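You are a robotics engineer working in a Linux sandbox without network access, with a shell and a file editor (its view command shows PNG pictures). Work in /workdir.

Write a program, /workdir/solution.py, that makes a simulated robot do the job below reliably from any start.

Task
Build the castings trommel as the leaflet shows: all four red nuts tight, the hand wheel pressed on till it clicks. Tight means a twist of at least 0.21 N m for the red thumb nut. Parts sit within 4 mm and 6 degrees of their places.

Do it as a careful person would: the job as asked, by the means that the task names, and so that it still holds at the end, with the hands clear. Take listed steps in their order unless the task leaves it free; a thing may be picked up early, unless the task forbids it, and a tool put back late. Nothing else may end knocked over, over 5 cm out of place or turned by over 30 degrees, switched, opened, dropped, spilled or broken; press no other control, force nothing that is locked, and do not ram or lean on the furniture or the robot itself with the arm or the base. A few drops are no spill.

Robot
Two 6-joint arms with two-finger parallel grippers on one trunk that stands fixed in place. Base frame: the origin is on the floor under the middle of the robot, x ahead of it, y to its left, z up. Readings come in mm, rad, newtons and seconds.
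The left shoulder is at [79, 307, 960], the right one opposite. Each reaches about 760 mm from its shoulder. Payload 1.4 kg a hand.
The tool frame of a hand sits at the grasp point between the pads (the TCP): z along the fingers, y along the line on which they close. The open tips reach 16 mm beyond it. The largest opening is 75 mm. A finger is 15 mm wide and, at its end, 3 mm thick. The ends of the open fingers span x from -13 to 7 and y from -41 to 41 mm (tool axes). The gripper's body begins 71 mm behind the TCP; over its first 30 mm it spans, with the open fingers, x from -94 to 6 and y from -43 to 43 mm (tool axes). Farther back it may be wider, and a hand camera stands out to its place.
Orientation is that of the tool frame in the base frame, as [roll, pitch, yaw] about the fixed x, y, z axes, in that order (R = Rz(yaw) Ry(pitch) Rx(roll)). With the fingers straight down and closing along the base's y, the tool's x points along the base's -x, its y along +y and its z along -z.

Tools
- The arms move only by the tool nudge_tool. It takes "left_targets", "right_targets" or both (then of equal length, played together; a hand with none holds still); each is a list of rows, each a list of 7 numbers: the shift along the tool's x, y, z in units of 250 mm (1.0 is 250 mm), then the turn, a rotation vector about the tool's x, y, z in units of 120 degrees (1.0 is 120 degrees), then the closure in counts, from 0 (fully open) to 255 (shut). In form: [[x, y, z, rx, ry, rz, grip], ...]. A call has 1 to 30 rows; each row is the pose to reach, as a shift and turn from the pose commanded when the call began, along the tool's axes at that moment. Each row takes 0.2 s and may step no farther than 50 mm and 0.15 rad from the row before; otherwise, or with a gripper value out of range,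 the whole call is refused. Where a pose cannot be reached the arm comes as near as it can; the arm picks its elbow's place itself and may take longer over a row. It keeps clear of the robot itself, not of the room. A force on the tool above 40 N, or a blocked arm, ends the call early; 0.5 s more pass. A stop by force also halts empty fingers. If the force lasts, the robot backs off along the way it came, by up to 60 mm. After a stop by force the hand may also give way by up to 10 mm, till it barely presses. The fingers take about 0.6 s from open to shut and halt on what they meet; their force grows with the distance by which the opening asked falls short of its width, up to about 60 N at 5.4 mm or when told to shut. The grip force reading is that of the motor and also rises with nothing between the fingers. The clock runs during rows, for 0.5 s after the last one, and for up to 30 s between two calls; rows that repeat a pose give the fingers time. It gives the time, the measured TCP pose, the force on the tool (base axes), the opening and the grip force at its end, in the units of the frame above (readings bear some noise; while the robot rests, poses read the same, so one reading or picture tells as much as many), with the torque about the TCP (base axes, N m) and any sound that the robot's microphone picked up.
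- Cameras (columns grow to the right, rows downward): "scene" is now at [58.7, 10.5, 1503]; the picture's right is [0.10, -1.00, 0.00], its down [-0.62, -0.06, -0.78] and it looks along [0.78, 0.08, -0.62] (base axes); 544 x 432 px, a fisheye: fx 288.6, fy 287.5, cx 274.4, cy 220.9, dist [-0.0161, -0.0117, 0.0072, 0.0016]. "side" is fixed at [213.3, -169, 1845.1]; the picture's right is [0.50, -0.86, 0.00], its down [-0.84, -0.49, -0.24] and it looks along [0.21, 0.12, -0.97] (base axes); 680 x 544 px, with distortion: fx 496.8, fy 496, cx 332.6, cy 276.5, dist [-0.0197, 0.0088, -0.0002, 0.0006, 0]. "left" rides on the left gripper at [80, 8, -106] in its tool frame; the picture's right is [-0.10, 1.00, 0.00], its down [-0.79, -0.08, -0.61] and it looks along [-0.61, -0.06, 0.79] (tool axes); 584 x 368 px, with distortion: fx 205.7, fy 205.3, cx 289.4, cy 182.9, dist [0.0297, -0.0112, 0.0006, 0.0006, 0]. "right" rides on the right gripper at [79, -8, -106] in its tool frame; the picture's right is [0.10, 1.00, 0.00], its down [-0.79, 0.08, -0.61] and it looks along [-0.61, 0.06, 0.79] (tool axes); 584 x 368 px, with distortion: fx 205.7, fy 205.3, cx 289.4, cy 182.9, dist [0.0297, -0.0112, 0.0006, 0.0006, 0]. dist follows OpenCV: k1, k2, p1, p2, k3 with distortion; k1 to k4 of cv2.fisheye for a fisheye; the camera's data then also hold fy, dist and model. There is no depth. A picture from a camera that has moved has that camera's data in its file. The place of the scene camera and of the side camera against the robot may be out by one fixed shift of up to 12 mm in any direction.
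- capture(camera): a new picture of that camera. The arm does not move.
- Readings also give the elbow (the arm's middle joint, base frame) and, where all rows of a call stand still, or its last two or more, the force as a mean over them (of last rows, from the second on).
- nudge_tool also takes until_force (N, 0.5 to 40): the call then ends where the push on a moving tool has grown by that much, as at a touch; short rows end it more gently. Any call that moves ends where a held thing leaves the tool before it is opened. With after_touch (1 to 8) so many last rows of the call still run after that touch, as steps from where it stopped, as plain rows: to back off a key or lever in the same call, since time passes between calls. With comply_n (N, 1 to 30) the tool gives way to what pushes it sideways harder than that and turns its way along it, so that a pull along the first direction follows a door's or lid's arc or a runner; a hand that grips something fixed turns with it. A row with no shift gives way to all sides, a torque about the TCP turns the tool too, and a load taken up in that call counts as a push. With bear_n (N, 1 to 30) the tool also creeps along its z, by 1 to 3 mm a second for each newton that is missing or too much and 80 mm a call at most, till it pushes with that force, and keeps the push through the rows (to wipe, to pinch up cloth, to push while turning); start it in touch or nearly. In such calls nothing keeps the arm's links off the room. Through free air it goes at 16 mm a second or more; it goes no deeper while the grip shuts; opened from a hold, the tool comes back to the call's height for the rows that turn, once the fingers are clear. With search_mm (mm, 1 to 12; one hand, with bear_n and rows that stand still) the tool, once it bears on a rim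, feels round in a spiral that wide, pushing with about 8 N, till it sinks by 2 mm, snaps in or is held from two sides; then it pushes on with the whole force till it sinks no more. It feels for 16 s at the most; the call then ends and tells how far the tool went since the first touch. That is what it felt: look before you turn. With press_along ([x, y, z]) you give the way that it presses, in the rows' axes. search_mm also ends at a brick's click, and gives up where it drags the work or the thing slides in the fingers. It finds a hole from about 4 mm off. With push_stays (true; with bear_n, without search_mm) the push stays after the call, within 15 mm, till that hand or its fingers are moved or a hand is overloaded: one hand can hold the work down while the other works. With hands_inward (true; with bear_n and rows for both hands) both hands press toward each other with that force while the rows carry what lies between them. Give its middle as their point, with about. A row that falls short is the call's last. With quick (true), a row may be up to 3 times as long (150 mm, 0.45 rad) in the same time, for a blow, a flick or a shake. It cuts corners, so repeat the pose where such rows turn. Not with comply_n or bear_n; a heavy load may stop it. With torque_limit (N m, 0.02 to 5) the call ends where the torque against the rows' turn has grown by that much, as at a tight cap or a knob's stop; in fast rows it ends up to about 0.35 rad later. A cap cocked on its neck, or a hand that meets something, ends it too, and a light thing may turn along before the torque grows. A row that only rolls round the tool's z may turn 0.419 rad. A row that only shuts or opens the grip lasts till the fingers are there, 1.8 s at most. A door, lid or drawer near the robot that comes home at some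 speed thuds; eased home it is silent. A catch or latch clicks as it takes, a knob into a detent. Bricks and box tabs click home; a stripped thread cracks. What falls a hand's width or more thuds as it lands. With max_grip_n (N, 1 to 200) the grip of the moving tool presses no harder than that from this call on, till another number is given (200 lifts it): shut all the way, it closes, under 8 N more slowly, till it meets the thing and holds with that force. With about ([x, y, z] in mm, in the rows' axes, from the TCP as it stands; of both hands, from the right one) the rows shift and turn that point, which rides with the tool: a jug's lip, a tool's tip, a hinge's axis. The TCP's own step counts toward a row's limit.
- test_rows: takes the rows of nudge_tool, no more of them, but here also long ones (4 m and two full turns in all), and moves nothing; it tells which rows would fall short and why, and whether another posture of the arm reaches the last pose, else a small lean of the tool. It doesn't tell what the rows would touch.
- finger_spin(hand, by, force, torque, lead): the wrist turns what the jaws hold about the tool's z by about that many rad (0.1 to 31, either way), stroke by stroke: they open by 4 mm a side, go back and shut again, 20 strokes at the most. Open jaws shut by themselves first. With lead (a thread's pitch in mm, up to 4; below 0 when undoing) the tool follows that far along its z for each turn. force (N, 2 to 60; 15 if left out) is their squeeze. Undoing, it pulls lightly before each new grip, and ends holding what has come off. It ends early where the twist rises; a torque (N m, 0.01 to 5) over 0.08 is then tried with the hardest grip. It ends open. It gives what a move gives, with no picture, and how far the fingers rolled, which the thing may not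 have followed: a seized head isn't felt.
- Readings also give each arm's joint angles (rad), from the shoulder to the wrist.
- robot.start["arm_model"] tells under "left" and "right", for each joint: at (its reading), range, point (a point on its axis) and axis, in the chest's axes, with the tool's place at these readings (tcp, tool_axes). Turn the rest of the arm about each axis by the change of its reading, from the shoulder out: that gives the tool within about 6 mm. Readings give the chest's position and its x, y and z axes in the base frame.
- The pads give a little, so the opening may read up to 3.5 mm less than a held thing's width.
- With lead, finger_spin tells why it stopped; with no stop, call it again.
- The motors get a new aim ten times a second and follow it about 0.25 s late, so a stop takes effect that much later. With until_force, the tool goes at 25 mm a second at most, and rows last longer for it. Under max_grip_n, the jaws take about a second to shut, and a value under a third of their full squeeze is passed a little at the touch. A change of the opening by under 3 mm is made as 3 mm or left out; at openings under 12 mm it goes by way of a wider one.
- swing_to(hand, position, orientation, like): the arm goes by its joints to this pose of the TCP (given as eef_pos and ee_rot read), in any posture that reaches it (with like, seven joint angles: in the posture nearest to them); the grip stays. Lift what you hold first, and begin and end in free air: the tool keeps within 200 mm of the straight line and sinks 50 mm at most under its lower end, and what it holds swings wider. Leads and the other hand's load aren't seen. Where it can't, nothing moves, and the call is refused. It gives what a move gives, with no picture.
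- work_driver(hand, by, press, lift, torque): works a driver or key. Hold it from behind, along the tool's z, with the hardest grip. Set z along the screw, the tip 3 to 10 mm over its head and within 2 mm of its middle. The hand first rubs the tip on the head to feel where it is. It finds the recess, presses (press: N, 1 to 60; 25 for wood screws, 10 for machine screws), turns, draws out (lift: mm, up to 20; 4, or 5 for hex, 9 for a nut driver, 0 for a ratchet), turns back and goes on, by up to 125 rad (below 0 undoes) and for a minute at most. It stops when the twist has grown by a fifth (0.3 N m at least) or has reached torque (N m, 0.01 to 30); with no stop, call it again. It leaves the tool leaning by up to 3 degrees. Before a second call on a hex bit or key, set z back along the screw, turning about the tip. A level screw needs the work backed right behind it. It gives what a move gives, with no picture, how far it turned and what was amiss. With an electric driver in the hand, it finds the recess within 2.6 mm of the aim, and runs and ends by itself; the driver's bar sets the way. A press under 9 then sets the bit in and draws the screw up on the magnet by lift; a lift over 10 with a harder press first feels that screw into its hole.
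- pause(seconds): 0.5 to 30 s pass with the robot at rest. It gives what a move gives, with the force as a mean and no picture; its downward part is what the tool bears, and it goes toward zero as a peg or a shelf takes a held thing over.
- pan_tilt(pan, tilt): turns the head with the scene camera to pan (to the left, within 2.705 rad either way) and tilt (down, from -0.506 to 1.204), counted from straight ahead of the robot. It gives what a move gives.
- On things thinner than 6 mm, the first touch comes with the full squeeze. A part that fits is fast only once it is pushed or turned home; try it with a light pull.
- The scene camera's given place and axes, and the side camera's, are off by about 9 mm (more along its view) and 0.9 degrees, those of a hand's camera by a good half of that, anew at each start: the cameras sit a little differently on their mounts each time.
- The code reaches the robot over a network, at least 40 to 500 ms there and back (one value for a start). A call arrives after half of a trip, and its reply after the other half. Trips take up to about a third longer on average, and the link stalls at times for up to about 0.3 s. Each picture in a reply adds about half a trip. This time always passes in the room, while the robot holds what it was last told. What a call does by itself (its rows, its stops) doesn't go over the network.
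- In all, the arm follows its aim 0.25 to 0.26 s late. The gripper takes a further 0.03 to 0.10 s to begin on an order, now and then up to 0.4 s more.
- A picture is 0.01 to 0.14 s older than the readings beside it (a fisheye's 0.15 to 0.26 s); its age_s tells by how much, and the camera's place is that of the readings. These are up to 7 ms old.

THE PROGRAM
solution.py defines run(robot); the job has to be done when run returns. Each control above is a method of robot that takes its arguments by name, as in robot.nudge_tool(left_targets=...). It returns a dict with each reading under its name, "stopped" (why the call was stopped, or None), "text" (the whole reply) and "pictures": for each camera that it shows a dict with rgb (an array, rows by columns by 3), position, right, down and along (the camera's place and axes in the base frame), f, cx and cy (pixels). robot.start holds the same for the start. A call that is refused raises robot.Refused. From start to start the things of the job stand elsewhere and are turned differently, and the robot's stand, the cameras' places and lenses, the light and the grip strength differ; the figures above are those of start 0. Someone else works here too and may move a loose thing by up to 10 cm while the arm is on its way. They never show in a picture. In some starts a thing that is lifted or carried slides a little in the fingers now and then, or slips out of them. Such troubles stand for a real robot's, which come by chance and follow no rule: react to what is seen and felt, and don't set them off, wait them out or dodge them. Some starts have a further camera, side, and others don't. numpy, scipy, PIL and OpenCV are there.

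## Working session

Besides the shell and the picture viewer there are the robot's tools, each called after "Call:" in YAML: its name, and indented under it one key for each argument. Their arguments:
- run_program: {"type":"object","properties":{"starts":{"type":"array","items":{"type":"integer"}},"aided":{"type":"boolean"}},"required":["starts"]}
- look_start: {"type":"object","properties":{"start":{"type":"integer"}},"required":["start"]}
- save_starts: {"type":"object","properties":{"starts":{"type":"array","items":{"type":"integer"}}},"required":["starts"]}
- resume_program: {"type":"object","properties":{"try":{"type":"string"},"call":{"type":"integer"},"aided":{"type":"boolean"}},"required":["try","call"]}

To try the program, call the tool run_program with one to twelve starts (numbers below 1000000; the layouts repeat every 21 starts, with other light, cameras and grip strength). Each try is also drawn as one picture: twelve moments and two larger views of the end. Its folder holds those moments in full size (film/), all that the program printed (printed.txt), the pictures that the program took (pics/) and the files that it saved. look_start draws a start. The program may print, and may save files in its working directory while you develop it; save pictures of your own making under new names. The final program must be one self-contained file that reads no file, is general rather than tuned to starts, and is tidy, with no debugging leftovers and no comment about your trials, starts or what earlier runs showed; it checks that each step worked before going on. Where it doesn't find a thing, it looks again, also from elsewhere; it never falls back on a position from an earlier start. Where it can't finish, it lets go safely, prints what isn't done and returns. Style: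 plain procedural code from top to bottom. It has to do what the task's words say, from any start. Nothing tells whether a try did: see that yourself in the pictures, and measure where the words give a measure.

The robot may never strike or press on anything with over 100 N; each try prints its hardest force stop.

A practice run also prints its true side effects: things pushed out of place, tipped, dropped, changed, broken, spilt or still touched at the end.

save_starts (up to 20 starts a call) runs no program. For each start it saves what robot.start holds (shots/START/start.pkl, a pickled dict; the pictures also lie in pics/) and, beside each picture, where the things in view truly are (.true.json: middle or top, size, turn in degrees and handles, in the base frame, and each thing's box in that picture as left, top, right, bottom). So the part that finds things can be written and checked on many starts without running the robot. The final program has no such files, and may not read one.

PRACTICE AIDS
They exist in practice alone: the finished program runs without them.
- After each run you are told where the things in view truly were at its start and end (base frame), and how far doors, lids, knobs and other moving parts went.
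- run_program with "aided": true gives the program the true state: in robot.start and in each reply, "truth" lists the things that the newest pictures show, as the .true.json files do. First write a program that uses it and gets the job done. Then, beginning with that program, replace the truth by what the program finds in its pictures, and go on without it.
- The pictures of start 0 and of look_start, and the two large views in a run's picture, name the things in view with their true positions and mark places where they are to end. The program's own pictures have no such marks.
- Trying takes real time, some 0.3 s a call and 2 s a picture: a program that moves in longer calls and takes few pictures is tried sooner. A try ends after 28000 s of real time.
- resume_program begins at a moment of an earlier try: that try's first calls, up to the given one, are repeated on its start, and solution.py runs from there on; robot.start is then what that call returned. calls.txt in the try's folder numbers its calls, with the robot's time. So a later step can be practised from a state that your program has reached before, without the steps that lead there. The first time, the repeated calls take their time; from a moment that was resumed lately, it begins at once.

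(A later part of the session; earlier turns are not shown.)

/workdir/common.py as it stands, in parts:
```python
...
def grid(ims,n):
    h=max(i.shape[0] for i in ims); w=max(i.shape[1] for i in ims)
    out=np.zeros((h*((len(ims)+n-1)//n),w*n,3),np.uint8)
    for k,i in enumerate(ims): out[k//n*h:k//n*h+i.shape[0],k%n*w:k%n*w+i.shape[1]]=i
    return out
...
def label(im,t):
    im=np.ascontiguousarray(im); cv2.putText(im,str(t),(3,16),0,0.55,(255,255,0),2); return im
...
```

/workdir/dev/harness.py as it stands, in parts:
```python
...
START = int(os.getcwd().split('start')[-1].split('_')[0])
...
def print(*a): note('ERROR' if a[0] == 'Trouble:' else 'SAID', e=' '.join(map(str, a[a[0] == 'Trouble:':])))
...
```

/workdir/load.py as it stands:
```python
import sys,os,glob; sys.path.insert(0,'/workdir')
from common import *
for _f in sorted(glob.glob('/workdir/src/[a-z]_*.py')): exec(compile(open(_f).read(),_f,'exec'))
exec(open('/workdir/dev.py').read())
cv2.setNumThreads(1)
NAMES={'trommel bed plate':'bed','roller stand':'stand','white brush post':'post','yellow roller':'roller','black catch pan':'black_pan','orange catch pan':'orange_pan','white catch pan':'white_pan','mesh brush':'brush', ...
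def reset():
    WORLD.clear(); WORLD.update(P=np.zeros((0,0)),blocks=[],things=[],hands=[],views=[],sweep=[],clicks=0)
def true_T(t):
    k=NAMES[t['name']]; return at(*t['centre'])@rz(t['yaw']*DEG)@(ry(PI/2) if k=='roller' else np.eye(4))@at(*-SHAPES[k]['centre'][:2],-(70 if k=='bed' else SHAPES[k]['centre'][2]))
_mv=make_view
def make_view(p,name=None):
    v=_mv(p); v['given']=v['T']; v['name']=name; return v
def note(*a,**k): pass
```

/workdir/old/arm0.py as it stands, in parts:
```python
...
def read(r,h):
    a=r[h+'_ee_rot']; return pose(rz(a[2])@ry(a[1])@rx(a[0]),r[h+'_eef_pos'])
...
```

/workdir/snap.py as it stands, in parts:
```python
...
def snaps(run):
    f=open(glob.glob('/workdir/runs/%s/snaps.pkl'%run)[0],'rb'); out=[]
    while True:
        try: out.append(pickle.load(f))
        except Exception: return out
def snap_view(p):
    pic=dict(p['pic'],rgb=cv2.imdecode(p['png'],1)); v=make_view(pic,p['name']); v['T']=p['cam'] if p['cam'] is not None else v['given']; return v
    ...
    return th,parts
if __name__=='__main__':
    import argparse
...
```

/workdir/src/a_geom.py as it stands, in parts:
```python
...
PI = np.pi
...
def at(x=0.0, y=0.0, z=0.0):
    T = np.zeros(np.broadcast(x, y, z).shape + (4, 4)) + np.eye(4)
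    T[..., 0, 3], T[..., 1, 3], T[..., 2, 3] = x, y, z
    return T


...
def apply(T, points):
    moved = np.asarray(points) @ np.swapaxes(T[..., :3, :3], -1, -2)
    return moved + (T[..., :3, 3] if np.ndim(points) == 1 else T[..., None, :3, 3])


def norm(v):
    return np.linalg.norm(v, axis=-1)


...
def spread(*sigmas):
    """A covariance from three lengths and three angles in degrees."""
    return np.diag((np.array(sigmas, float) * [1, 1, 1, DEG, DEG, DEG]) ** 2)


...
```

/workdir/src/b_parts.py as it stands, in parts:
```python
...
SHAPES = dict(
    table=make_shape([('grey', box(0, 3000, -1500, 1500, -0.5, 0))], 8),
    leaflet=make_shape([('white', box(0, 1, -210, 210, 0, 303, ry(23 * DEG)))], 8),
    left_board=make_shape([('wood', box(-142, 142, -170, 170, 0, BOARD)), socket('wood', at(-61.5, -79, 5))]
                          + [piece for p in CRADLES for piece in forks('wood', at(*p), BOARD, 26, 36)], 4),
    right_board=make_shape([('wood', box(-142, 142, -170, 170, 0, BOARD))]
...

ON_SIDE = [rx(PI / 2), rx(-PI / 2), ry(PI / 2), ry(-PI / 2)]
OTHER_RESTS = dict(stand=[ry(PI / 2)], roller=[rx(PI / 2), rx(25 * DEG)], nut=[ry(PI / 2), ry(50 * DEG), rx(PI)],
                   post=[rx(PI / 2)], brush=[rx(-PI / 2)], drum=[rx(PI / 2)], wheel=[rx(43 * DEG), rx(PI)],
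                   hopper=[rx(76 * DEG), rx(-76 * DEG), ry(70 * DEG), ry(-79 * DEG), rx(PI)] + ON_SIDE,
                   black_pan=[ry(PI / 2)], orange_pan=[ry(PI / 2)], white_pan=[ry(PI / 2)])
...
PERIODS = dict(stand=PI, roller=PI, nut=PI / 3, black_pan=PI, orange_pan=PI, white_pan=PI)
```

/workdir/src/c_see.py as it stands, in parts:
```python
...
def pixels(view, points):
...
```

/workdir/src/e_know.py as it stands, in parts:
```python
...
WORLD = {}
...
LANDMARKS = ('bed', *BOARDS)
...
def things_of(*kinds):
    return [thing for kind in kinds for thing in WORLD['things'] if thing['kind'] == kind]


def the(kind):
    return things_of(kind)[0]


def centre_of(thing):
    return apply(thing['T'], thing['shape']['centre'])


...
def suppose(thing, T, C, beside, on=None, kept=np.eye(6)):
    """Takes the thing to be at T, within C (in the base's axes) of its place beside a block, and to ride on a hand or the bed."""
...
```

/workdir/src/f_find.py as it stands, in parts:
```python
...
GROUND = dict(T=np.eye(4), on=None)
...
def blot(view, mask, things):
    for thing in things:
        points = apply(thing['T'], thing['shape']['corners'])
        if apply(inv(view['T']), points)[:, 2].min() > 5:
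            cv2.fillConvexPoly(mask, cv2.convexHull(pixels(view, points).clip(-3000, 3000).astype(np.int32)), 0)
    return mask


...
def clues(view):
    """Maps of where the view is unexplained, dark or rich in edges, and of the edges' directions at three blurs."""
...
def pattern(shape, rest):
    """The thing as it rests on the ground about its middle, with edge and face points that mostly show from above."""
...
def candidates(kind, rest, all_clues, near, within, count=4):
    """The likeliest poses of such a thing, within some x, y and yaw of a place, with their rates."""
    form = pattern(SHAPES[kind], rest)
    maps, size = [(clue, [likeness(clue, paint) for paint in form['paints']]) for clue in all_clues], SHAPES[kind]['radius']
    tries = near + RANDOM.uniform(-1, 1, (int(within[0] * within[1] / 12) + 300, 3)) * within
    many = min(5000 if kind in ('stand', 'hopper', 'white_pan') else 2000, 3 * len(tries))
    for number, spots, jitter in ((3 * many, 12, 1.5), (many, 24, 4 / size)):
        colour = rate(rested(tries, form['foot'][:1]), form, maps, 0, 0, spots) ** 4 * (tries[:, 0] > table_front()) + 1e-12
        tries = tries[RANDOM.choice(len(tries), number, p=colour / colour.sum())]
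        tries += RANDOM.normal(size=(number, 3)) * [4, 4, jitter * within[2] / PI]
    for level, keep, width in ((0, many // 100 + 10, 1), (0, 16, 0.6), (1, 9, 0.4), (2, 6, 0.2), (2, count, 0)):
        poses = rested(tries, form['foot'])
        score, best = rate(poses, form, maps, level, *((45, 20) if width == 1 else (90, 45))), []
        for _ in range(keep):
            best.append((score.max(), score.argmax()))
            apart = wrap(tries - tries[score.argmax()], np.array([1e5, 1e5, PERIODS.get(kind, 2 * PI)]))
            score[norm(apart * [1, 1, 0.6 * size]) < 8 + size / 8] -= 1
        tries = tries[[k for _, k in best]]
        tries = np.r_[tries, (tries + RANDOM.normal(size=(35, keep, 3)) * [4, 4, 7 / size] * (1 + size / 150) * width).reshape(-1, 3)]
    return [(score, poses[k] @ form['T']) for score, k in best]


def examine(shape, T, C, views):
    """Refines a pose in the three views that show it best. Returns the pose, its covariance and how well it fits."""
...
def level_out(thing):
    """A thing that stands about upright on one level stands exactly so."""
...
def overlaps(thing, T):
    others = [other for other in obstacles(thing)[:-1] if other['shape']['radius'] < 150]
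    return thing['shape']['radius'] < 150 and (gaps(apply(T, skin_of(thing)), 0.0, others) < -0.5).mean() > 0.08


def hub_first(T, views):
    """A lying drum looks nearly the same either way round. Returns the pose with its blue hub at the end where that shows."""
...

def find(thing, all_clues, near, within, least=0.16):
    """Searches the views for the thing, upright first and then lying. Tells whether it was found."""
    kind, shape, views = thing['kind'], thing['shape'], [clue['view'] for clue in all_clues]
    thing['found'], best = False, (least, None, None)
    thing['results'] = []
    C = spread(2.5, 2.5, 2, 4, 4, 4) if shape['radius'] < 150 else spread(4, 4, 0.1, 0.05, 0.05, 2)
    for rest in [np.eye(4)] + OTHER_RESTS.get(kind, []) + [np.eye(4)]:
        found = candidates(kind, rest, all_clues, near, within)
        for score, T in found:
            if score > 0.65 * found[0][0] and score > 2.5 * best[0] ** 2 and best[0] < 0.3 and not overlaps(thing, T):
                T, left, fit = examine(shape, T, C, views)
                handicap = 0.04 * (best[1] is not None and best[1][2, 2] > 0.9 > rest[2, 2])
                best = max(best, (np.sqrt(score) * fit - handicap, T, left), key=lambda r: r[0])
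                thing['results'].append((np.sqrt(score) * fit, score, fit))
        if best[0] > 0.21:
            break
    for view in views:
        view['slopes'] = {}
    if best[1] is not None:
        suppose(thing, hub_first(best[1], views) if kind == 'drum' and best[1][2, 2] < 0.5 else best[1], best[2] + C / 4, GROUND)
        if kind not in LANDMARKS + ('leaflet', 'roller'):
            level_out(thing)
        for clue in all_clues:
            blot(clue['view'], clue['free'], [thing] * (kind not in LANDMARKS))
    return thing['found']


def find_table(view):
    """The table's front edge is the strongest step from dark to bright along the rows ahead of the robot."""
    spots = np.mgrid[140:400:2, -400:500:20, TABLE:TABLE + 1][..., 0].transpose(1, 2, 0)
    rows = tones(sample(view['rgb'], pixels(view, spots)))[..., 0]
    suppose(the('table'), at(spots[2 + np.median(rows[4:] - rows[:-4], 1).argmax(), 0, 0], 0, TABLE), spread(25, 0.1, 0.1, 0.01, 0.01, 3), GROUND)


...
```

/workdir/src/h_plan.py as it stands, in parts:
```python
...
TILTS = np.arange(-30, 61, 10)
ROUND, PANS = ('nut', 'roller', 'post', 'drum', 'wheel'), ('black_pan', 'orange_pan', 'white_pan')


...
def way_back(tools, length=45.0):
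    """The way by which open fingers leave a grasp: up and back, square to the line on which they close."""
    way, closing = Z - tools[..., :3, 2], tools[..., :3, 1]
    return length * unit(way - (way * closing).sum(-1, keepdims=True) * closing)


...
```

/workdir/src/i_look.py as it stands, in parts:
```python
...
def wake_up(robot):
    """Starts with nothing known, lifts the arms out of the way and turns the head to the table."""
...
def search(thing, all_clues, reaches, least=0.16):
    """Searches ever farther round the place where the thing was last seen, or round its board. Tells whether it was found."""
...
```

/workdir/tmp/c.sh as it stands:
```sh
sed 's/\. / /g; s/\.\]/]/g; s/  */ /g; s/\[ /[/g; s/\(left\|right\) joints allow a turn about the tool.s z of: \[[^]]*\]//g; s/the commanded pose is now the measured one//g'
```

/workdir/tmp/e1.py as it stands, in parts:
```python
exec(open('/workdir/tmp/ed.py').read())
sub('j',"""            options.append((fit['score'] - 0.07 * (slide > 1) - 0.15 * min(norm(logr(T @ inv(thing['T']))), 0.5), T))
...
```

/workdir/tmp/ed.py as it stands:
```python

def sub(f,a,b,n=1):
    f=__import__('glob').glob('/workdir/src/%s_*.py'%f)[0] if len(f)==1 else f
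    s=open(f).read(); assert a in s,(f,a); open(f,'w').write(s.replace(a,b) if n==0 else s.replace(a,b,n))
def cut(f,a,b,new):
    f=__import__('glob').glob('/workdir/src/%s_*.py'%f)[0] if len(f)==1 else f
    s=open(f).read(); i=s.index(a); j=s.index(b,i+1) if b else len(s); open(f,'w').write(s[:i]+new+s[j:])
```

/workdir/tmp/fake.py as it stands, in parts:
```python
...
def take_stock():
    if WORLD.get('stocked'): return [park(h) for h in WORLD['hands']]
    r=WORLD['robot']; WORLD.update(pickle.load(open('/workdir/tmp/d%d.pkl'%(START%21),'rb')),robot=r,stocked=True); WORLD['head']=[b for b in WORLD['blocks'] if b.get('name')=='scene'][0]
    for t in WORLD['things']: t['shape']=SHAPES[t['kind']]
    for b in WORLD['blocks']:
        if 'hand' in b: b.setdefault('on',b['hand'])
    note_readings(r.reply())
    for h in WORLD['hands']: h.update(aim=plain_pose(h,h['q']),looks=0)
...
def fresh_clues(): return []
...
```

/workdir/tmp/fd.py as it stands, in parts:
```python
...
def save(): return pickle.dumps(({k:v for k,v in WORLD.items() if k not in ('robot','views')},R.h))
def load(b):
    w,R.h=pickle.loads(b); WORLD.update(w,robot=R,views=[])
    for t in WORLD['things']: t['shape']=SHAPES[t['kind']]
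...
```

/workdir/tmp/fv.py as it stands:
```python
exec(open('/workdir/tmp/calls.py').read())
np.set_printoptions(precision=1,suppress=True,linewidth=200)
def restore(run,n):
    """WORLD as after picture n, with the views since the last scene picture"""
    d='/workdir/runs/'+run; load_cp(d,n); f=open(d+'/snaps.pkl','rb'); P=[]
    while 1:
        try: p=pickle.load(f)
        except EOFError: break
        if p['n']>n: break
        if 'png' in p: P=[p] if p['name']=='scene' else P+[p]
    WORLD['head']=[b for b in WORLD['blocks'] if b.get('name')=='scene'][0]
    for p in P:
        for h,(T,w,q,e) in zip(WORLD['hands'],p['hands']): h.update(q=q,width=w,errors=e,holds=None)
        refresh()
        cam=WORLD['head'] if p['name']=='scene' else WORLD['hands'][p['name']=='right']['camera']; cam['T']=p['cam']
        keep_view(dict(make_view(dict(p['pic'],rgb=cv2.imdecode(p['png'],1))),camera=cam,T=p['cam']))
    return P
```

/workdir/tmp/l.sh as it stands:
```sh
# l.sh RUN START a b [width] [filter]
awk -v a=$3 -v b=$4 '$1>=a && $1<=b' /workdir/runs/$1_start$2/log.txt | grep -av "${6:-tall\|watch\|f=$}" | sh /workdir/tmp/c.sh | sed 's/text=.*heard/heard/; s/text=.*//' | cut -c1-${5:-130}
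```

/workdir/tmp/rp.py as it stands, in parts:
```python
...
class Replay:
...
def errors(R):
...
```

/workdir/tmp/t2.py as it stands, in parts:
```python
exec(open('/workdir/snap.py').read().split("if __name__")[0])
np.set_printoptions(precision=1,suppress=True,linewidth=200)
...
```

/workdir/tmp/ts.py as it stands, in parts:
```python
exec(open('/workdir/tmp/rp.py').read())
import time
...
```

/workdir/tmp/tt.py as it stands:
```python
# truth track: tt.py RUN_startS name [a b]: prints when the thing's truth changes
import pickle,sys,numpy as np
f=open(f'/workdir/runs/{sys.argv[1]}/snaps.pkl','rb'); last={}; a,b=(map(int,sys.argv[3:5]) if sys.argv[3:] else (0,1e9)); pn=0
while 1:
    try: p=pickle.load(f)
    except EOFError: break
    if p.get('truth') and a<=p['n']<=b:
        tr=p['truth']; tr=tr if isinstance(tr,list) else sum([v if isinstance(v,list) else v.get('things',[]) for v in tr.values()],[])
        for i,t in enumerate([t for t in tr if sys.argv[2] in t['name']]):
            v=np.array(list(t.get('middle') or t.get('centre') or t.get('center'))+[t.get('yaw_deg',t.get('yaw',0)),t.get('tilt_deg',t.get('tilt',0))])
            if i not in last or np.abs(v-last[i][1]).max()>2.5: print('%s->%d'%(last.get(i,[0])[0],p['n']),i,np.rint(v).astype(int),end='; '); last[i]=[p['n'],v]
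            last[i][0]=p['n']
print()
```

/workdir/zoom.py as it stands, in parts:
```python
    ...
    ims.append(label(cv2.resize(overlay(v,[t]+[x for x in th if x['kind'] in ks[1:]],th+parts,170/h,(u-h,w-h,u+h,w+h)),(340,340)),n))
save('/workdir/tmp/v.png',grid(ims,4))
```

```bash
cd /workdir && cat > tmp/dg.py <<'E'
import re,glob,sys
for d in sum([sorted(glob.glob('/workdir/runs/%s*'%r)) for r in sys.argv[1:]],[]):
    out=[];cur=[];b=''
    for l in open(d+'/log.txt',errors='ignore'):
        if '!! nudge' in l: b='!'
        m=re.search(r'drag now=\[(.*?)\] pull=(\S+).*w=\[(.*)\]',l)
        if m: cur.append(b+'%.0f,%.0f,%.0f'%tuple(map(float,m[1].split()))+'/%.0f'%float(m[2])+'L'*(min(map(float,m[3].split()))<2)); b=''
        m=re.search(r'dragged.*end=\[(.*)\]',l)
        if m:
            k=next((i for i,c in enumerate(cur) if c[0]=='!'),len(cur))
            out.append(' '.join(cur[:1]+['..%d..'%len(cur)]+cur[k-1:])+' ->%.0f,%.0f,%.0f'%tuple(map(float,m[1].split()))); cur=[]
    if out: print(d[-4:],'\n     '.join(out))
E
python3 tmp/dg.py 014 015
```

```text
1050 527,-26,-90/6 ..11.. 413,-24,-90/8 ->412,-25,-90
1054 502,42,-90/6 ..9.. 414,41,-89/8 ->410,42,-90
1056 528,35,-90/6 ..11.. 427,25,-90/9 ->423,24,-90
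1057 482,20,2/5 ..19.. 450,3,-78/13 !454,8,-84/13 !457,17,-89/13 ->460,14,-90
     452,15,-89/6 ..6.. 413,13,-90/7 ->410,14,-90
1060 505,18,-166/6 ..17.. 479,22,-121/17 !479,15,-107/16 !479,8,-89/15 ->480,13,-90
     473,8,-91/6 ..7.. 417,12,-90/8 ->415,13,-90
1061 451,24,-89/6 ..5.. 413,24,-90/7 ->410,25,-90
1063 475,129,-13/6 ..15.. 452,132,-66/12 !452,132,-72/13 !460,136,-85/12 !460,138,-92/12 ->459,137,-90
     456,138,-90/6 ..5.. 413,137,-89/7 ->410,137,-90
1065 484,-71,-165/5 ..15.. 453,-34,-128/10 !448,-32,-122/11 !454,-32,-109/10 456,-32,-98/10 457,-28,-90/10 ->455,-28,-90
     451,-27,-93/6 ..6.. 413,-27,-90/7 ->410,-28,-90
1068 539,114,157/6 ..23.. 493,122,-120/15 !489,124,-115/16 !496,110,-95/14 !492,106,-86/14 !502,114,-95/13 !500,111,-90/13 ->498,111,-90
     496,111,-91/6 ..7.. 432,111,-90/7 ->430,111,-90
1069 374,144,180/6 ..27.. 387,122,-122/17 !387,122,-120/18 406,115,-92/15 !419,113,-82/14 !416,114,-86/14 410,114,-94/14 415,112,-83/13 412,116,-92/13 ->410,114,-90
1070 580,71,-88/5 ..14.. 423,78,-90/7 ->422,79,-90
1072 533,74,-90/6 ..11.. 428,93,-90/8 ->426,94,-90
1073 520,54,-91/6 ..11.. 411,54,-90/8 ->411,55,-90
1076 470,142,-90/6 ..7.. 415,151,-90/8 ->410,152,-90
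1077 516,18,-90/6 ..11.. 411,6,-90/9 ->410,6,-90
1079 511,99,5/5 ..19.. 486,57,-54/13 !483,54,-58/13 489,62,-75/12 !489,59,-82/13 !488,69,-94/12 !489,61,-90/12 ->490,64,-90
     484,63,-90/6 ..7.. 427,64,-91/7 ->425,64,-90
1080 471,76,6/6 ..21.. 428,58,-66/16 !430,61,-75/16 433,77,-96/14 !432,71,-90/14 ->432,72,-90
     425,72,-88/5 ..3.. 415,72,-90/6 ->410,72,-90
1085 515,32,-90/6 ..10.. 412,37,-90/8 ->410,38,-90
1086 !514,-74,-165/5 ..17.. 488,-30,-90/11 ->488,-30,-90
     480,-33,-93/5 ..7.. 425,-29,-91/7 ->423,-30,-90
1087 461,2,-163/5 ..17.. 424,34,-122/12 !421,36,-121/13 434,33,-105/11 !434,38,-99/12 !443,39,-86/11 !440,41,-89/11 ->439,39,-90
     431,42,-88/5 ..3.. 411,37,-90/5 ->410,39,-90
1088 423,66,173/6 ..20.. 400,48,-121/14 !400,48,-112/14 !410,43,-96/13 !415,44,-86/13 412,46,-92/13 !411,40,-88/12 ->410,43,-90
1089 545,122,159/6 ..20.. 500,130,-124/16 !496,131,-122/16 !543,106,-80/11L ->506,121,-90
     499,122,-105/6 ..10.. 433,129,-91/8 ->430,126,-90
```

```bash
cd /workdir && export OMP_NUM_THREADS=1 OPENBLAS_NUM_THREADS=1; cat > tmp/e2.py <<'E'
exec(open('/workdir/tmp/ed.py').read())
sub('f',"""np.array([1e5, 1e5, PERIODS.get(kind, 2 * PI)]))""","""np.array([1e5, 1e5, period]))""")
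sub('f',"""    form = pattern(SHAPES[kind], rest)
""","""    form, period = pattern(SHAPES[kind], rest), PERIODS.get(kind, 2 * PI) if abs(rest[2, 2]) > 0.99 else 2 * PI
""")
cut('f','def find(thing','def find_table','''def outdo(best, thing, rest, all_clues, near, within):
    """The better of this (fit, pose, covariance) and the best one about a place for the thing resting in this way."""
    shape, found = thing['shape'], candidates(thing['kind'], rest, all_clues, near, within)
    C = spread(2.5, 2.5, 2, 4, 4, 4) if shape['radius'] < 150 else spread(4, 4, 0.1, 0.05, 0.05, 2)
    for score, T in found:
        if score > 0.65 * found[0][0] and score > 2 * best[0] ** 2 and not overlaps(thing, T):
            T, left, fit = examine(shape, T, C, [clue['view'] for clue in all_clues])
            handicap = 0.03 * (best[1] is not None and best[1][2, 2] > 0.9 > rest[2, 2])
            best = max(best, (np.sqrt(score) * fit - handicap, T, left + C / 4), key=lambda option: option[0])
            thing['results'].append((np.sqrt(score) * fit, score, fit, rest[2, 2], T))
    return best


def find(thing, all_clues, near, within, least=0.16):
    """Searches the views for the thing, upright first, and then tries all the ways it could lie there. Tells whether it was found."""
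    kind, shape, views = thing['kind'], thing['shape'], [clue['view'] for clue in all_clues]
    thing['found'], best, rests = False, (least, None, None), [np.eye(4)] + OTHER_RESTS.get(kind, [])
    thing['results'] = []
    for rest in rests + rests[:1]:
        if best[0] < 0.21:
            best = outdo(best, thing, rest, all_clues, near, within)
    for rest in rests * (best[1] is not None and kind in OTHER_RESTS):
        best = outdo(best, thing, rest, all_clues, apply(best[1], shape['centre']) * [1, 1, 0], (shape['radius'], shape['radius'], PI))
    for view in views:
        view['slopes'] = {}
    if best[1] is not None:
        suppose(thing, hub_first(best[1], views) if kind == 'drum' and best[1][2, 2] < 0.5 else best[1], best[2], GROUND)
        if kind not in LANDMARKS + ('leaflet', 'roller'):
            level_out(thing)
        for clue in all_clues:
            blot(clue['view'], clue['free'], [thing] * (kind not in LANDMARKS))
    return thing['found']


''')
E
python3 tmp/e2.py; cat > tmp/ts2.py <<'E'
exec(open('/workdir/tmp/rp.py').read())
import time
def note(tag,**k): pass
for run in sys.argv[1:]:
    R=Replay(run); WORLD.clear(); wake_up(R); t0=time.time()
    try: take_stock()
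    except Exception as e: print(run,repr(e)); continue
    s=[]
    for t in WORLD['things'][5:]:
        r=t.get('results') or []
        u=max([x[0] for x in r if x[3]>.99],default=0); l=max([x[0] for x in r if x[3]<.99],default=0)
        if r and l>u-0.04: s.append('%s u%.0f l%.0f z%.1f'%(t['kind'][:5],100*u,100*l,t['T'][2,2]))
    print(run,errors(R),'#',' | '.join(s),'%.0fs'%(time.time()-t0),flush=True)
E
python3 tmp/ts2.py 15 013:15 014:1065 015:1086 20 6
```

```text
15 bed -13 9 0d # nut u18 l23 z0.0 | white u24 l21 z1.0 32s
013:15 bed -13 10 1d | nut s21 e0 # nut u18 l21 z1.0 30s
014:1065 bed -21 -1 1d | nut s20 e0 | stand s20 e2 # nut u18 l20 z1.0 30s
015:1086 IndexError('list index out of range')
20 bed 20 20 -0d | white s17 e3 # white u17 l17 z1.0 27s
6 bed -0 6 -0d | stand s21 e1 # hoppe u8 l23 z0.2 30s
```

```bash
cd /workdir && export OMP_NUM_THREADS=1 OPENBLAS_NUM_THREADS=1; sed -i 's/if r and l>u-0.04:/if r and l>0.75*u:/' tmp/ts2.py; python3 tmp/ts2.py 0 1 2 3 4 5 7 8 9 10 11 12 13 14 16 17 18 19
```

```text
0 bed 4 13 0d | drum s13 e55? | white s26 e9 # wheel u42 l34 z1.0 | white u22 l26 z-0.1 30s
1 bed 7 -19 -0d #  29s
2 bed 2 -16 -1d | black s41 e11 # white u29 l23 z1.0 33s
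3 bed 5 12 -0d | stand s21 e2 # white u26 l26 z1.0 35s
4 bed 8 2 1d | stand s22 e3 # white u27 l28 z1.0 33s
5 bed 6 18 -0d # white u27 l28 z1.0 32s
7 bed -13 -9 0d | stand s20 e1 #  35s
8 bed 13 -5 -1d | nut s22 e0 # wheel u38 l29 z1.0 | nut u37 l34 z0.7 | nut u22 l18 z1.0 | white u24 l25 z1.0 32s
9 bed 4 -12 0d # white u26 l23 z1.0 28s
10 bed -14 -6 -0d | nut s20 e0 | white s18 e4 # white u18 l17 z1.0 | stand u16 l22 z-0.0 38s
11 bed -2 2 0d #  25s
12 bed 16 -6 -0d # wheel u41 l34 z1.0 | white u25 l19 z1.0 29s
13 bed 6 24 1d | stand s22 e2 # white u28 l23 z1.0 29s
14 bed -10 -3 -0d # nut u41 l31 z1.0 | white u24 l20 z1.0 28s
16 bed 5 4 -1d # white u25 l20 z1.0 29s
17 bed 3 -11 -1d # white u29 l23 z1.0 30s
18 bed 34 1 -1d | drum s28 e9 | white s24 e10 | hoppe s18 e6 | stand s22 e7 # hoppe u9 l18 z0.2 44s
19 bed -4 -9 -0d | stand s21 e1 # white u27 l22 z1.0 30s
```

```bash
cd /workdir && export OMP_NUM_THREADS=1 OPENBLAS_NUM_THREADS=1; cat > tmp/e3.py <<'E'
exec(open('/workdir/tmp/ed.py').read())
sub('f',"handicap = 0.03 * (best[1] is not None and","handicap = 0.04 * (thing['kind'] not in ROUND and best[1] is not None and")
sub('f',"(best[1] is not None and kind in OTHER_RESTS)","(best[1] is not None and kind in ROUND)")
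sub('f','''"""Searches the views for the thing, upright first, and then tries all the ways it could lie there. Tells whether it was found."""''','''"""Searches the views for the thing, upright first and then lying. Tells whether it was found.
    A round thing looks much the same however it lies, so all its ways to lie are compared where it was found."""''')
sub('h',"ROUND, PANS = ('nut', 'roller', 'post', 'drum', 'wheel'), ('black_pan', 'orange_pan', 'white_pan')\n","")
sub('b',"ON_SIDE = ","ROUND, PANS = ('nut', 'roller', 'post', 'drum', 'wheel'), ('black_pan', 'orange_pan', 'white_pan')\nON_SIDE = ")
E
python3 tmp/e3.py; cat > tmp/t9.py <<'E'
exec(open('/workdir/tmp/rp.py').read())
def note(tag,**k): pass
for run in sys.argv[1:]:
    R=Replay(run); WORLD.clear(); wake_up(R); take_stock()
    for t in things_of('nut'): print(run,centre_of(t),t['T'][:3,2],[('%.2f %.1f'%(r[0],r[3]),r[4][:3,2]) for r in sorted(t['results'],key=lambda r:-r[0])[:3]])
    print([ (t['centre'],t['size']) for t in R.truth if 'nut' in t['name']])
for t in pickle.load(open('tmp/d8.pkl','rb'))['things']:
    if t['kind']=='nut': print('old',t['T'][:3,3],t['T'][:3,2])
E
python3 tmp/t9.py 8 013:8
```

```text
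8 [ 574.6 -303.1  757. ] [0. 0. 1.] [('0.40 1.0', array([0.1, 0. , 1. ])), ('0.39 1.0', array([0.1, 0. , 1. ])), ('0.36 1.0', array([-0. ,  0.7,  0.8]))]
8 [ 404.  -102.   752.1] [-0.   0.7  0.7] [('0.37 1.0', array([-0. ,  0.7,  0.7])), ('0.36 1.0', array([-0. ,  0.7,  0.7])), ('0.36 1.0', array([0., 0., 1.]))]
8 [ 606.2 -152.6  757. ] [0. 0. 1.] [('0.35 1.0', array([0., 0., 1.])), ('0.34 1.0', array([0., 0., 1.]))]
8 [ 580.7 -216.4  757. ] [0. 0. 1.] [('0.22 1.0', array([0.1, 0.1, 1. ])), ('0.22 1.0', array([0.1, 0.1, 1. ])), ('0.17 1.0', array([0.1, 0.1, 1. ]))]
[([391.0, -96.0, 752.0], [30.0, 30.0, 16.0])]
013:8 [ 559.4 -312.1  757. ] [0. 0. 1.] [('0.39 1.0', array([0.1, 0. , 1. ])), ('0.39 1.0', array([0.1, 0. , 1. ])), ('0.38 1.0', array([-0. ,  0.7,  0.7]))]
013:8 [ 390.1 -110.   752. ] [-0.   0.7  0.7] [('0.38 1.0', array([-0. ,  0.7,  0.7])), ('0.37 1.0', array([-0. ,  0.7,  0.7])), ('0.34 0.6', array([-0.1,  0.7,  0.7]))]
013:8 [ 592.5 -162.   757. ] [0. 0. 1.] [('0.32 1.0', array([0., 0., 1.])), ('0.32 1.0', array([0., 0., 1.])), ('0.26 1.0', array([0.1, 0. , 1. ]))]
013:8 [ 566.7 -225.7  757. ] [0. 0. 1.] [('0.26 1.0', array([0.1, 0. , 1. ])), ('0.24 1.0', array([0. , 0.1, 1. ])), ('0.22 1.0', array([0.1, 0. , 1. ]))]
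[([391.0, -96.0, 752.0], [30.0, 30.0, 16.0])]
old [ 403.7 -107.2  746.1] [-0.   0.7  0.8]
old [ 574.5 -302.7  748.9] [0. 0. 1.]
old [ 606.  -152.5  749. ] [0. 0. 1.]
old [ 580.8 -215.9  749. ] [0. 0. 1.]
```

```bash
cd /workdir && export OMP_NUM_THREADS=1 OPENBLAS_NUM_THREADS=1; cat > tmp/pg.py <<'E'
# pre-grasp sight scores
import re,glob,sys,collections
R=collections.defaultdict(list)
for d in sum([sorted(glob.glob('/workdir/runs/%s*'%r)) for r in sys.argv[1:]],[]):
    kind=None
    for l in open(d+'/log.txt',errors='ignore'):
        m=re.search(r'plan (\w+) hand',l)
        if m: kind=m[1]
        m=kind and re.search(r'(\d+) +\d+ +\.pic c=[lr].* ?%s:(\S+?)\('%kind[:5],l)
        if m: R[kind].append((float(m[2]),d[-4:]+':'+m[1])); kind=None
for k,v in R.items():
    v.sort(); print(k,len(v),'med',v[len(v)//2][0],' '.join('%.2f@%s'%x for x in v[:14 if k=='nut' else 4]))
E
python3 tmp/pg.py 014 015; cat tmp/calls.py | grep -n "def load_cp" -A8
```

```text
stand 59 med 0.53 0.12@1072:62 0.41@1063:129 0.42@1086:149 0.43@1063:113
nut 116 med 0.72 0.00@1068:516 0.04@1076:213 0.06@1050:214 0.09@1057:590 0.19@1063:194 0.26@1060:247 0.31@1065:242 0.33@1065:252 0.34@1065:262 0.45@1086:251 0.47@1068:695 0.47@1076:598 0.49@1076:712 0.50@1070:581
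roller 99 med 0.54 0.31@1085:350 0.33@1079:418 0.37@1072:363 0.37@1077:399
black_pan 23 med 0.54 0.40@1069:361 0.46@1057:424 0.46@1070:424 0.46@1079:458
orange_pan 21 med 0.55 0.20@1079:555 0.50@1077:455 0.51@1057:441 0.51@1061:355
white_pan 23 med 0.55 0.07@1080:481 0.34@1088:408 0.35@1088:430 0.42@1088:489
post 44 med 0.55 0.39@1053:564 0.48@1053:583 0.48@1080:602 0.48@1086:589
brush 24 med 0.71 0.60@1073:575 0.62@1080:621 0.65@1070:520 0.67@1076:534
drum 25 med 0.64 0.53@1086:769 0.55@1057:669 0.55@1080:777 0.56@1069:598
hopper 32 med 0.49 0.24@1069:718 0.24@1069:728 0.24@1069:738 0.35@1087:706
wheel 23 med 0.45 0.24@1088:821 0.24@1088:834 0.26@1088:847 0.28@1088:808
26:def load_cp(d,n):
27-    k=max(int(f.split('cp_')[1][:-4]) for f in glob.glob(d+'/cp_*') if int(f.split('cp_')[1][:-4])<=n)
28-    WORLD.clear(); WORLD.update(pickle.load(open(d+'/cp_%d.pkl'%k,'rb')),views=[])
29-    for t in WORLD['things']: t['shape']=SHAPES[t['kind']]
30-    refresh(); return k
```

```bash
cd /workdir && export OMP_NUM_THREADS=1 OPENBLAS_NUM_THREADS=1; cat > tmp/mr.py <<'E'
exec(open('/workdir/tmp/fv.py').read())
np.set_printoptions(precision=2)
def note(*a,**k): pass
for a in sys.argv[1:]:
    run,n,*kind=a.split(':'); kind=(kind+['nut'])[0]
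    P=restore(glob.glob('/workdir/runs/*_start'+run)[0].split('/')[-1],int(n)); p=P[-1]; view=WORLD['views'][-1]
    th=[dict(kind=k,shape=SHAPES[k],T=T,on=None,hand=None,found=True) for k,T,h in p['things']]; WORLD['things']=th
    H=p['hands'][p['name']=='right'][0]
    c=[t for t in th if t['kind']==kind and norm(centre_of(t)-H[:3,3])<80]
    if c: thing=c[0]
    else: thing=dict(kind=kind,shape=SHAPES[kind],T=at(*(H[:3,3]-way_back(H)-10*Z)),on=None,hand=None)
    thing['found']=False; thing['results']=[]; seen=[clues(view)]; best=(0,None,None)
    for rest in [np.eye(4)]+OTHER_RESTS[kind]:
        best=outdo(best,thing,rest,seen,centre_of(thing)*[1,1,0],(15,15,PI))
    print(a,'was',thing['T'][:3,2],'now',best[1] is not None and (best[1][:3,2],'%.0f mm'%norm(apply(best[1],thing['shape']['centre'])-centre_of(thing))),' '.join('%.2f/%.2f:%.1f'%(r[0],r[2],r[3]) for r in sorted(thing['results'],key=lambda r:-r[0])[:5]))
E
python3 tmp/mr.py 1065:242 1065:252 1065:262 1086:251 1068:695 1076:598 1076:712 1070:581 1076:554 1060:247 1088:821:wheel 1088:808:wheel
```

```text
1065:242 was [0. 0. 1.] now (array([ 0.66, -0.16,  0.73]), '11 mm') 0.24/0.49:0.6 0.24/0.55:0.0 0.23/0.50:0.0 0.20/0.33:1.0 0.18/0.40:0.6
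1065:252 was [0. 0. 1.] now (array([ 0.66, -0.17,  0.73]), '10 mm') 0.23/0.48:0.6 0.23/0.49:0.0 0.22/0.50:0.0 0.22/0.35:1.0 0.19/0.41:0.6
1065:262 was [ 0. -0.  1.] now (array([-1.  ,  0.06,  0.01]), '6 mm') 0.25/0.55:0.0 0.24/0.50:0.6 0.23/0.50:0.0 0.23/0.36:1.0 0.19/0.40:0.6
1086:251 was [-0.  0.  1.] now (array([-1.  ,  0.06, -0.01]), '7 mm') 0.31/0.57:0.0 0.30/0.46:1.0 0.24/0.44:0.6 0.23/0.46:0.6 0.23/0.41:0.6
1068:695 was [-0. -0.  1.] now (array([ 0.03, -0.16,  0.99]), '1 mm') 0.32/0.51:1.0 0.20/0.41:0.6 0.20/0.41:0.0 0.18/0.35:0.6 0.16/0.32:0.6
1076:598 was [-0.23 -0.54  0.81] now (array([-0.07,  0.15,  0.99]), '3 mm') 0.42/0.61:1.0 0.30/0.50:1.0
1076:712 was [0. 0. 1.] now (array([ 0.03, -0.01, -1.  ]), '6 mm') 0.23/0.43:-1.0 0.21/0.39:1.0 0.18/0.37:0.6 0.17/0.35:1.0 0.15/0.34:0.0
1070:581 was [ 0.02 -0.08  1.  ] now (array([-0. , -0.1,  1. ]), '0 mm') 0.31/0.45:1.0 0.23/0.39:0.6 0.21/0.38:0.6 0.14/0.30:0.6 0.14/0.30:0.0
1076:554 was [ 0. -0.  1.] now (array([ 0.01, -0.  ,  1.  ]), '0 mm') 0.48/0.69:1.0
1060:247 was [0. 0. 1.] now (array([0.07, 1.  , 0.  ]), '21 mm') 0.10/0.41:0.0 0.07/0.35:0.0 0.06/0.31:1.0 0.05/0.25:-1.0 0.05/0.27:0.6
1088:821:wheel was [0. 0. 1.] now (array([ 0.78, -0.28,  0.56]), '32 mm') 0.21/0.43:0.7 0.18/0.32:0.7 0.17/0.32:1.0 0.17/0.31:1.0 0.16/0.34:-1.0
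1088:808:wheel was [0. 0. 1.] now (array([-0.48, -0.37,  0.79]), '23 mm') 0.27/0.43:0.7 0.25/0.45:1.0 0.25/0.44:1.0 0.20/0.39:0.7 0.20/0.37:1.0
```

```bash
cd /workdir && export OMP_NUM_THREADS=1 OPENBLAS_NUM_THREADS=1; cat > tmp/mr2.py <<'E'
# mr2.py START:n[:kind] : redo the search that ended with picture n
exec(open('/workdir/tmp/fv.py').read())
np.set_printoptions(precision=2)
def note(*a,**k): pass
for a in sys.argv[1:]:
    run,n,*kind=a.split(':'); kind=(kind+['nut'])[0]
    P=restore(glob.glob('/workdir/runs/*_start'+run)[0].split('/')[-1],int(n)); p=P[-1]
    was=[T for k,T,h in p['things'] if k==kind and not any(norm((T-T2)[:3,3])<6 for k2,T2,_ in P[1]['things'] if k2==kind)]
    left=list(p['things'])
    for t in WORLD['things']:
        t['found']=False
    for k,T,h in p['things']:
        t=next(t for t in things_of(k) if not t['found']); t.update(found=True,T=T,local=T,on=None,hand=None)
        if was and T is was[0]: thing=t
    if not was: thing=next(t for t in things_of(kind) if not t['found']); thing['T']=thing['local']=at(*map(float,os.environ['AT'].split(',')))
    T0=thing['T']; thing['found']=False
    ok=find(thing,fresh_clues(),centre_of(thing)*[1,1,0]+[20,-20,0],(115,115,PI),0.1)
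    print(a,len(P),'was',T0[:3,2],'now',ok,thing['T'][:3,2],centre_of(thing).round(),'%.0f mm'%norm(apply(T0,thing['shape']['centre'])-centre_of(thing)),' '.join('%.2f:%.1f'%(max(r[0] for r in thing['results'] if r[3]==z),z) for z in set(r[3] for r in thing['results'])))
E
for a in 1065:238:275 1076:580:750 1085:140:200 1088:795:850; do IFS=: read s x y <<< $a; awk -v a=$x -v b=$y '$1>=a && $1<=b' runs/01?_start$s/log.txt | grep -a "plan\|ERROR\|FORCED" | cut -c1-70 | tr -s ' ' | tr '\n' ';'; echo; done
```

```text
 240 621 plan nut hand=right cost=1.21 k=2 spot=False; 242 625 ERROR e=the nut is not where it was; 250 639 plan nut hand=right cost=1.20 k=2 spot=False; 252 643 ERROR e=the nut is not where it was; 260 656 plan nut hand=right cost=1.22 k=2 spot=False;
 587 1343 ERROR e=the nut does not sit in its place; 596 1357 plan nut hand=left cost=0.62 k=12 spot=False; 621 1414 ERROR e=the nut does not sit in its place; 650 1467 ERROR e=the nut was not found; 676 1523 ERROR e=the nut was not found; 679 1536 plan nut hand=right cost=0.61 k=12 spot=False; 687 1552 ERROR e=the nut slipped out of the fingers; 695 1563 plan nut hand=right cost=0.61 k=12 spot=False; 702 1577 ERROR e=the fingers did not lift the nut; 710 1588 plan nut hand=right cost=3.69 k=21 spot=False; 738 1659 ERROR e=the nut does not sit in its place; 747 1673 plan nut hand=right cost=0.65 k=11 spot=False;
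 140 306 ERROR e=the nut was not found; 168 374 ERROR e=the nut was not found; 193 439 ERROR e=the nut was not found; 195 454 plan nut hand=right cost=0.37 k=5 spot=False;
 805 1829 plan wheel hand=right cost=0.15 k=12 spot=False; 808 1838 ERROR e=the wheel is not where it was; 819 1853 plan wheel hand=right cost=0.16 k=12 spot=False; 821 1857 ERROR e=the wheel is not where it was; 832 1873 plan wheel hand=right cost=0.17 k=12 spot=False; 834 1877 ERROR e=the wheel is not where it was; 845 1894 plan wheel hand=right cost=0.16 k=12 spot=False; 847 1897 ERROR e=the wheel is not where it was;
```

```bash
cd /workdir && export OMP_NUM_THREADS=1 OPENBLAS_NUM_THREADS=1; python3 tmp/mr2.py 1065:250 1065:260 1076:596 1076:695 1076:710 1076:747 1085:195 1088:819:wheel 1088:832:wheel 1088:845:wheel 2>&1 | cut -c1-200; sh tmp/l.sh 015 1085 100 141 110 | grep -a "FORCED\|ERROR\|plan"; python3 tmp/tt.py 015_start1085 nut 90 200 | cut -c1-300
```

```text
1065:250 3 was [ 0. -0.  1.] now True [0. 0. 1.] [ 305. -242.  748.] 2 mm 0.26:0.6 0.28:1.0 0.21:0.0
1065:260 3 was [ 0. -0.  1.] now True [0. 0. 1.] [ 306. -242.  748.] 3 mm 0.25:0.6 0.27:1.0 0.21:0.0
1076:596 3 was [-0.11 -0.56  0.82] now True [ 0.2   0.98 -0.04] [487. 325. 755.] 8 mm 0.22:1.0 0.30:0.0
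1076:695 3 was [ 0. -0.  1.] now True [-0.03  0.01 -1.  ] [ 497. -181.  758.] 2 mm 0.19:0.6 0.22:1.0 0.16:0.0 0.37:-1.0
1076:710 3 was [-0.  0.  1.] now True [-0.05 -0.05 -1.  ] [ 511. -185.  757.] 3 mm 0.19:0.6 0.20:1.0 0.32:-1.0
1076:747 3 was [0. 0. 1.] now True [0. 0. 1.] [585.  31. 748.] 1 mm 0.54:1.0
Traceback (most recent call last):
  File "/workdir/tmp/mr2.py", line 8, in <module>
    was=[T for k,T,h in p['things'] if k==kind and not any(norm((T-T2)[:3,3])<6 for k2,T2,_ in P[1]['things'] if k2==kind)]
                                                                                               ~^^^
IndexError: list index out of range
 105 227 plan nut hand=right cost=0.45 k=7 spot=False
 113 249 FORCED DROP kind=nut at=[458 -8.1 920.9]
 115 252 ERROR e=the nut slipped out of the fingers
 140 306 ERROR e=the nut was not found
0->91 0 [ 558 -221  757    8    0]; 
```

```bash
cd /workdir && export OMP_NUM_THREADS=1; sh tmp/l.sh 014 1065 240 251 100 zzz | grep -a pic; cat > tmp/zp.py <<'E'
# zp.py RUN_S x,y,z half n n n : plain crops round a point
exec(open('/workdir/snap.py').read().split("if __name__")[0])
ims=[]
for a in sys.argv[1:]:
    run,xyz,h,ns=a.split(':'); h=int(h); S={p['n']:p for p in snaps(run.replace('_','_start')) if 'png' in p}
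    for n in ns.split(','):
        v=snap_view(S[int(n)]); u,w=pixels(v,np.array([[float(x) for x in xyz.split(',')]]))[0]; H,W=v['rgb'].shape[:2]
        u=int(np.clip(u,h,W-h)); w=int(np.clip(w,h,H-h))
        ims.append(label(cv2.resize(np.clip(v['rgb'][w-h:w+h,u-h:u+h],0,255).astype(np.uint8),(240,240),interpolation=cv2.INTER_CUBIC),n))
save('/workdir/tmp/v.png',grid(ims,5))
E
python3 tmp/zp.py 014_1065:305,-242,750:30:242,248,250,252,262
```

```text
 240 621 .pic c=right f=right:0.70(2.7) bed:0.60(1.9)
 242 625 .pic c=right f=right:0.53(2.7) bed:0.53(1.4) nut:0.31(2.2)
 244 629 .pic c=scene f=bed:0.46(0.4) left_:0.49(6.7) right:0.49(2.5)
 245 629 .pic c=scene f=
 246 629 .pic c=scene f=bed:0.46(0.2)
 248 635 .pic c=right f=right:0.64(1.7) bed:0.63(0.7)
 250 639 .pic c=right f=right:0.70(1.6) bed:0.61(1.1)
```

View /workdir/tmp/v.png

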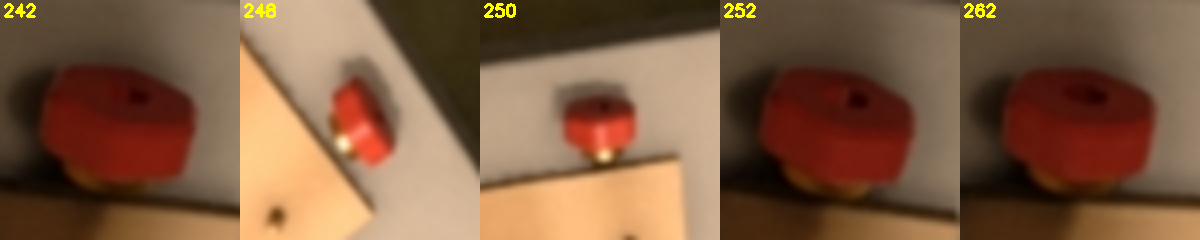

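```bash
cd /workdir && export OMP_NUM_THREADS=1; cat > tmp/t8.py <<'E'
import sys; sys.argv=['x','1065:250']
exec(open('/workdir/tmp/mr2.py').read())
G={}; exec(open('/workdir/snap.py').read().split("if __name__")[0],G)
ims=[]
for z in (1,0.6,0):
    r=max((r for r in thing['results'] if abs(r[3]-z)<.1),key=lambda r:r[0]); t=dict(thing,T=r[4]); print(z,np.array(r[:3]),r[4][:3,2],centre_of(t))
    for v in WORLD['views']:
        u,w=pixels(v,centre_of(t)[None])[0].astype(int); h=16
        ims.append(cv2.resize(G['overlay'](v,[t],[t],8,(u-h,w-h,u+h,w+h)),(200,200)))
print([(v['T'][:3,3]).round() for v in WORLD['views']])
G['save']('/workdir/tmp/v.png',G['grid'](ims,6))
E
python3 tmp/t8.py
```

```text
1065:250 3 was [ 0. -0.  1.] now True [0. 0. 1.] [ 305. -242.  748.] 2 mm 0.26:0.6 0.28:1.0 0.21:0.0
1 [0.28 0.25 0.56] [0.05 0.05 1.  ] [ 304.76 -242.26  747.6 ]
0.6 [0.26 0.2  0.57] [0.71 0.25 0.66] [ 302.36 -242.84  753.82]
0 [0.21 0.17 0.51] [ 1.   -0.08 -0.03] [ 302.94 -242.08  754.41]
[array([  26.,    6., 1480.]), array([ 757.,  254., 1092.]), array([ 756.,  184., 1093.])]
```

View /workdir/tmp/v.png

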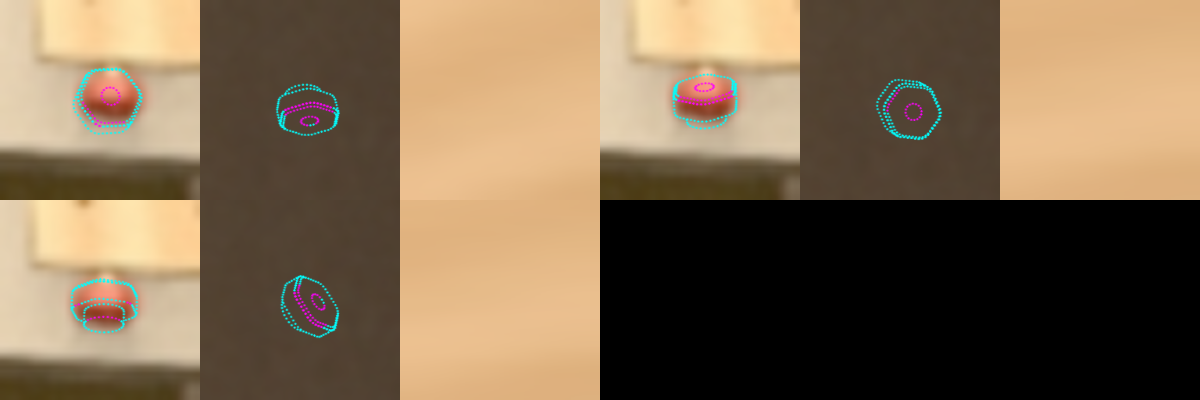

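```bash
cd /workdir && export OMP_NUM_THREADS=1 OPENBLAS_NUM_THREADS=1; python3 - <<'E'
exec(open('/workdir/tmp/ed.py').read())
sub('/workdir/tmp/mr2.py',"    T0=thing['T'];","    for v,q in zip(WORLD['views'][::-1],P[::-1]): v['from_bed']=inv(the('bed')['T'])@q['cam']\n    T0=thing['T'];")
E
python3 tmp/mr2.py 1065:250 1065:260 1076:596 1076:695 1076:710 1088:819:wheel 1088:832:wheel 1088:845:wheel 2>&1 | cut -c1-200; python3 snap.py 015_start1085 120 --full --s 1.6 2>&1 | tail -1; sh tmp/l.sh 015 1085 113 125 100 zzz | grep -a pic
```

```text
1065:250 3 was [ 0. -0.  1.] now True [ 0. -0.  1.] [ 303. -243.  748.] 0 mm 0.23:0.6 0.27:1.0 0.25:0.0
1065:260 3 was [ 0. -0.  1.] now True [ 0. -0.  1.] [ 303. -243.  748.] 0 mm 0.25:0.6 0.28:1.0 0.25:0.0
1076:596 3 was [-0.11 -0.56  0.82] now True [ 0.21  0.98 -0.03] [487. 326. 755.] 7 mm 0.22:1.0 0.30:0.0
1076:695 3 was [ 0. -0.  1.] now True [-0.02  0.   -1.  ] [ 496. -182.  758.] 2 mm 0.19:0.6 0.22:1.0 0.15:0.0 0.36:-1.0
1076:710 3 was [-0.  0.  1.] now True [-0.06 -0.04 -1.  ] [ 511. -185.  757.] 3 mm 0.18:0.6 0.19:1.0 0.32:-1.0
1088:819:wheel 3 was [-0.21  0.01  0.98] now True [-0.47 -0.4   0.79] [ 438. -344.  767.] 7 mm 0.47:0.7 0.43:1.0
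1088:832:wheel 3 was [-0.21  0.02  0.98] now True [-0.49 -0.39  0.78] [ 439. -344.  767.] 5 mm 0.46:0.7 0.44:1.0
1088:845:wheel 3 was [-0.23 -0.01  0.97] now True [-0.45 -0.37  0.81] [ 438. -344.  768.] 4 mm 0.43:0.7 0.42:1.0 0.25:-1.0
KeyError: 120
 117 256 .pic c=scene f=bed:0.44(2.5) left_:0.48(3.7) right:0.44(4.5)
 118 256 .pic c=scene f=
 119 256 .pic c=scene f=bed:0.43(2.3)
 121 261 .pic c=right f=right:0.77(2.0) bed:0.54(1.2)
 123 265 .pic c=right f=right:0.54(1.5) bed:0.53(3.2)
 125 270 .pic c=right f=right:0.62(3.4) bed:0.51(1.1)
```

```bash
cd /workdir && export OMP_NUM_THREADS=1; python3 tmp/t8.py
```

```text
1065:250 3 was [ 0. -0.  1.] now True [ 0. -0.  1.] [ 303. -243.  748.] 0 mm 0.23:0.6 0.27:1.0 0.25:0.0
1 [0.27 0.32 0.48] [ 0.09 -0.02  1.  ] [ 303.16 -242.6   747.12]
0.6 [0.23 0.25 0.47] [ 0.79 -0.11  0.6 ] [ 301.62 -242.2   751.04]
0 [0.25 0.22 0.54] [ 1.   -0.05 -0.07] [ 301.37 -242.71  753.78]
[array([  26.,    6., 1480.]), array([ 214., -310., 1092.]), array([ 184., -247., 1094.])]
```

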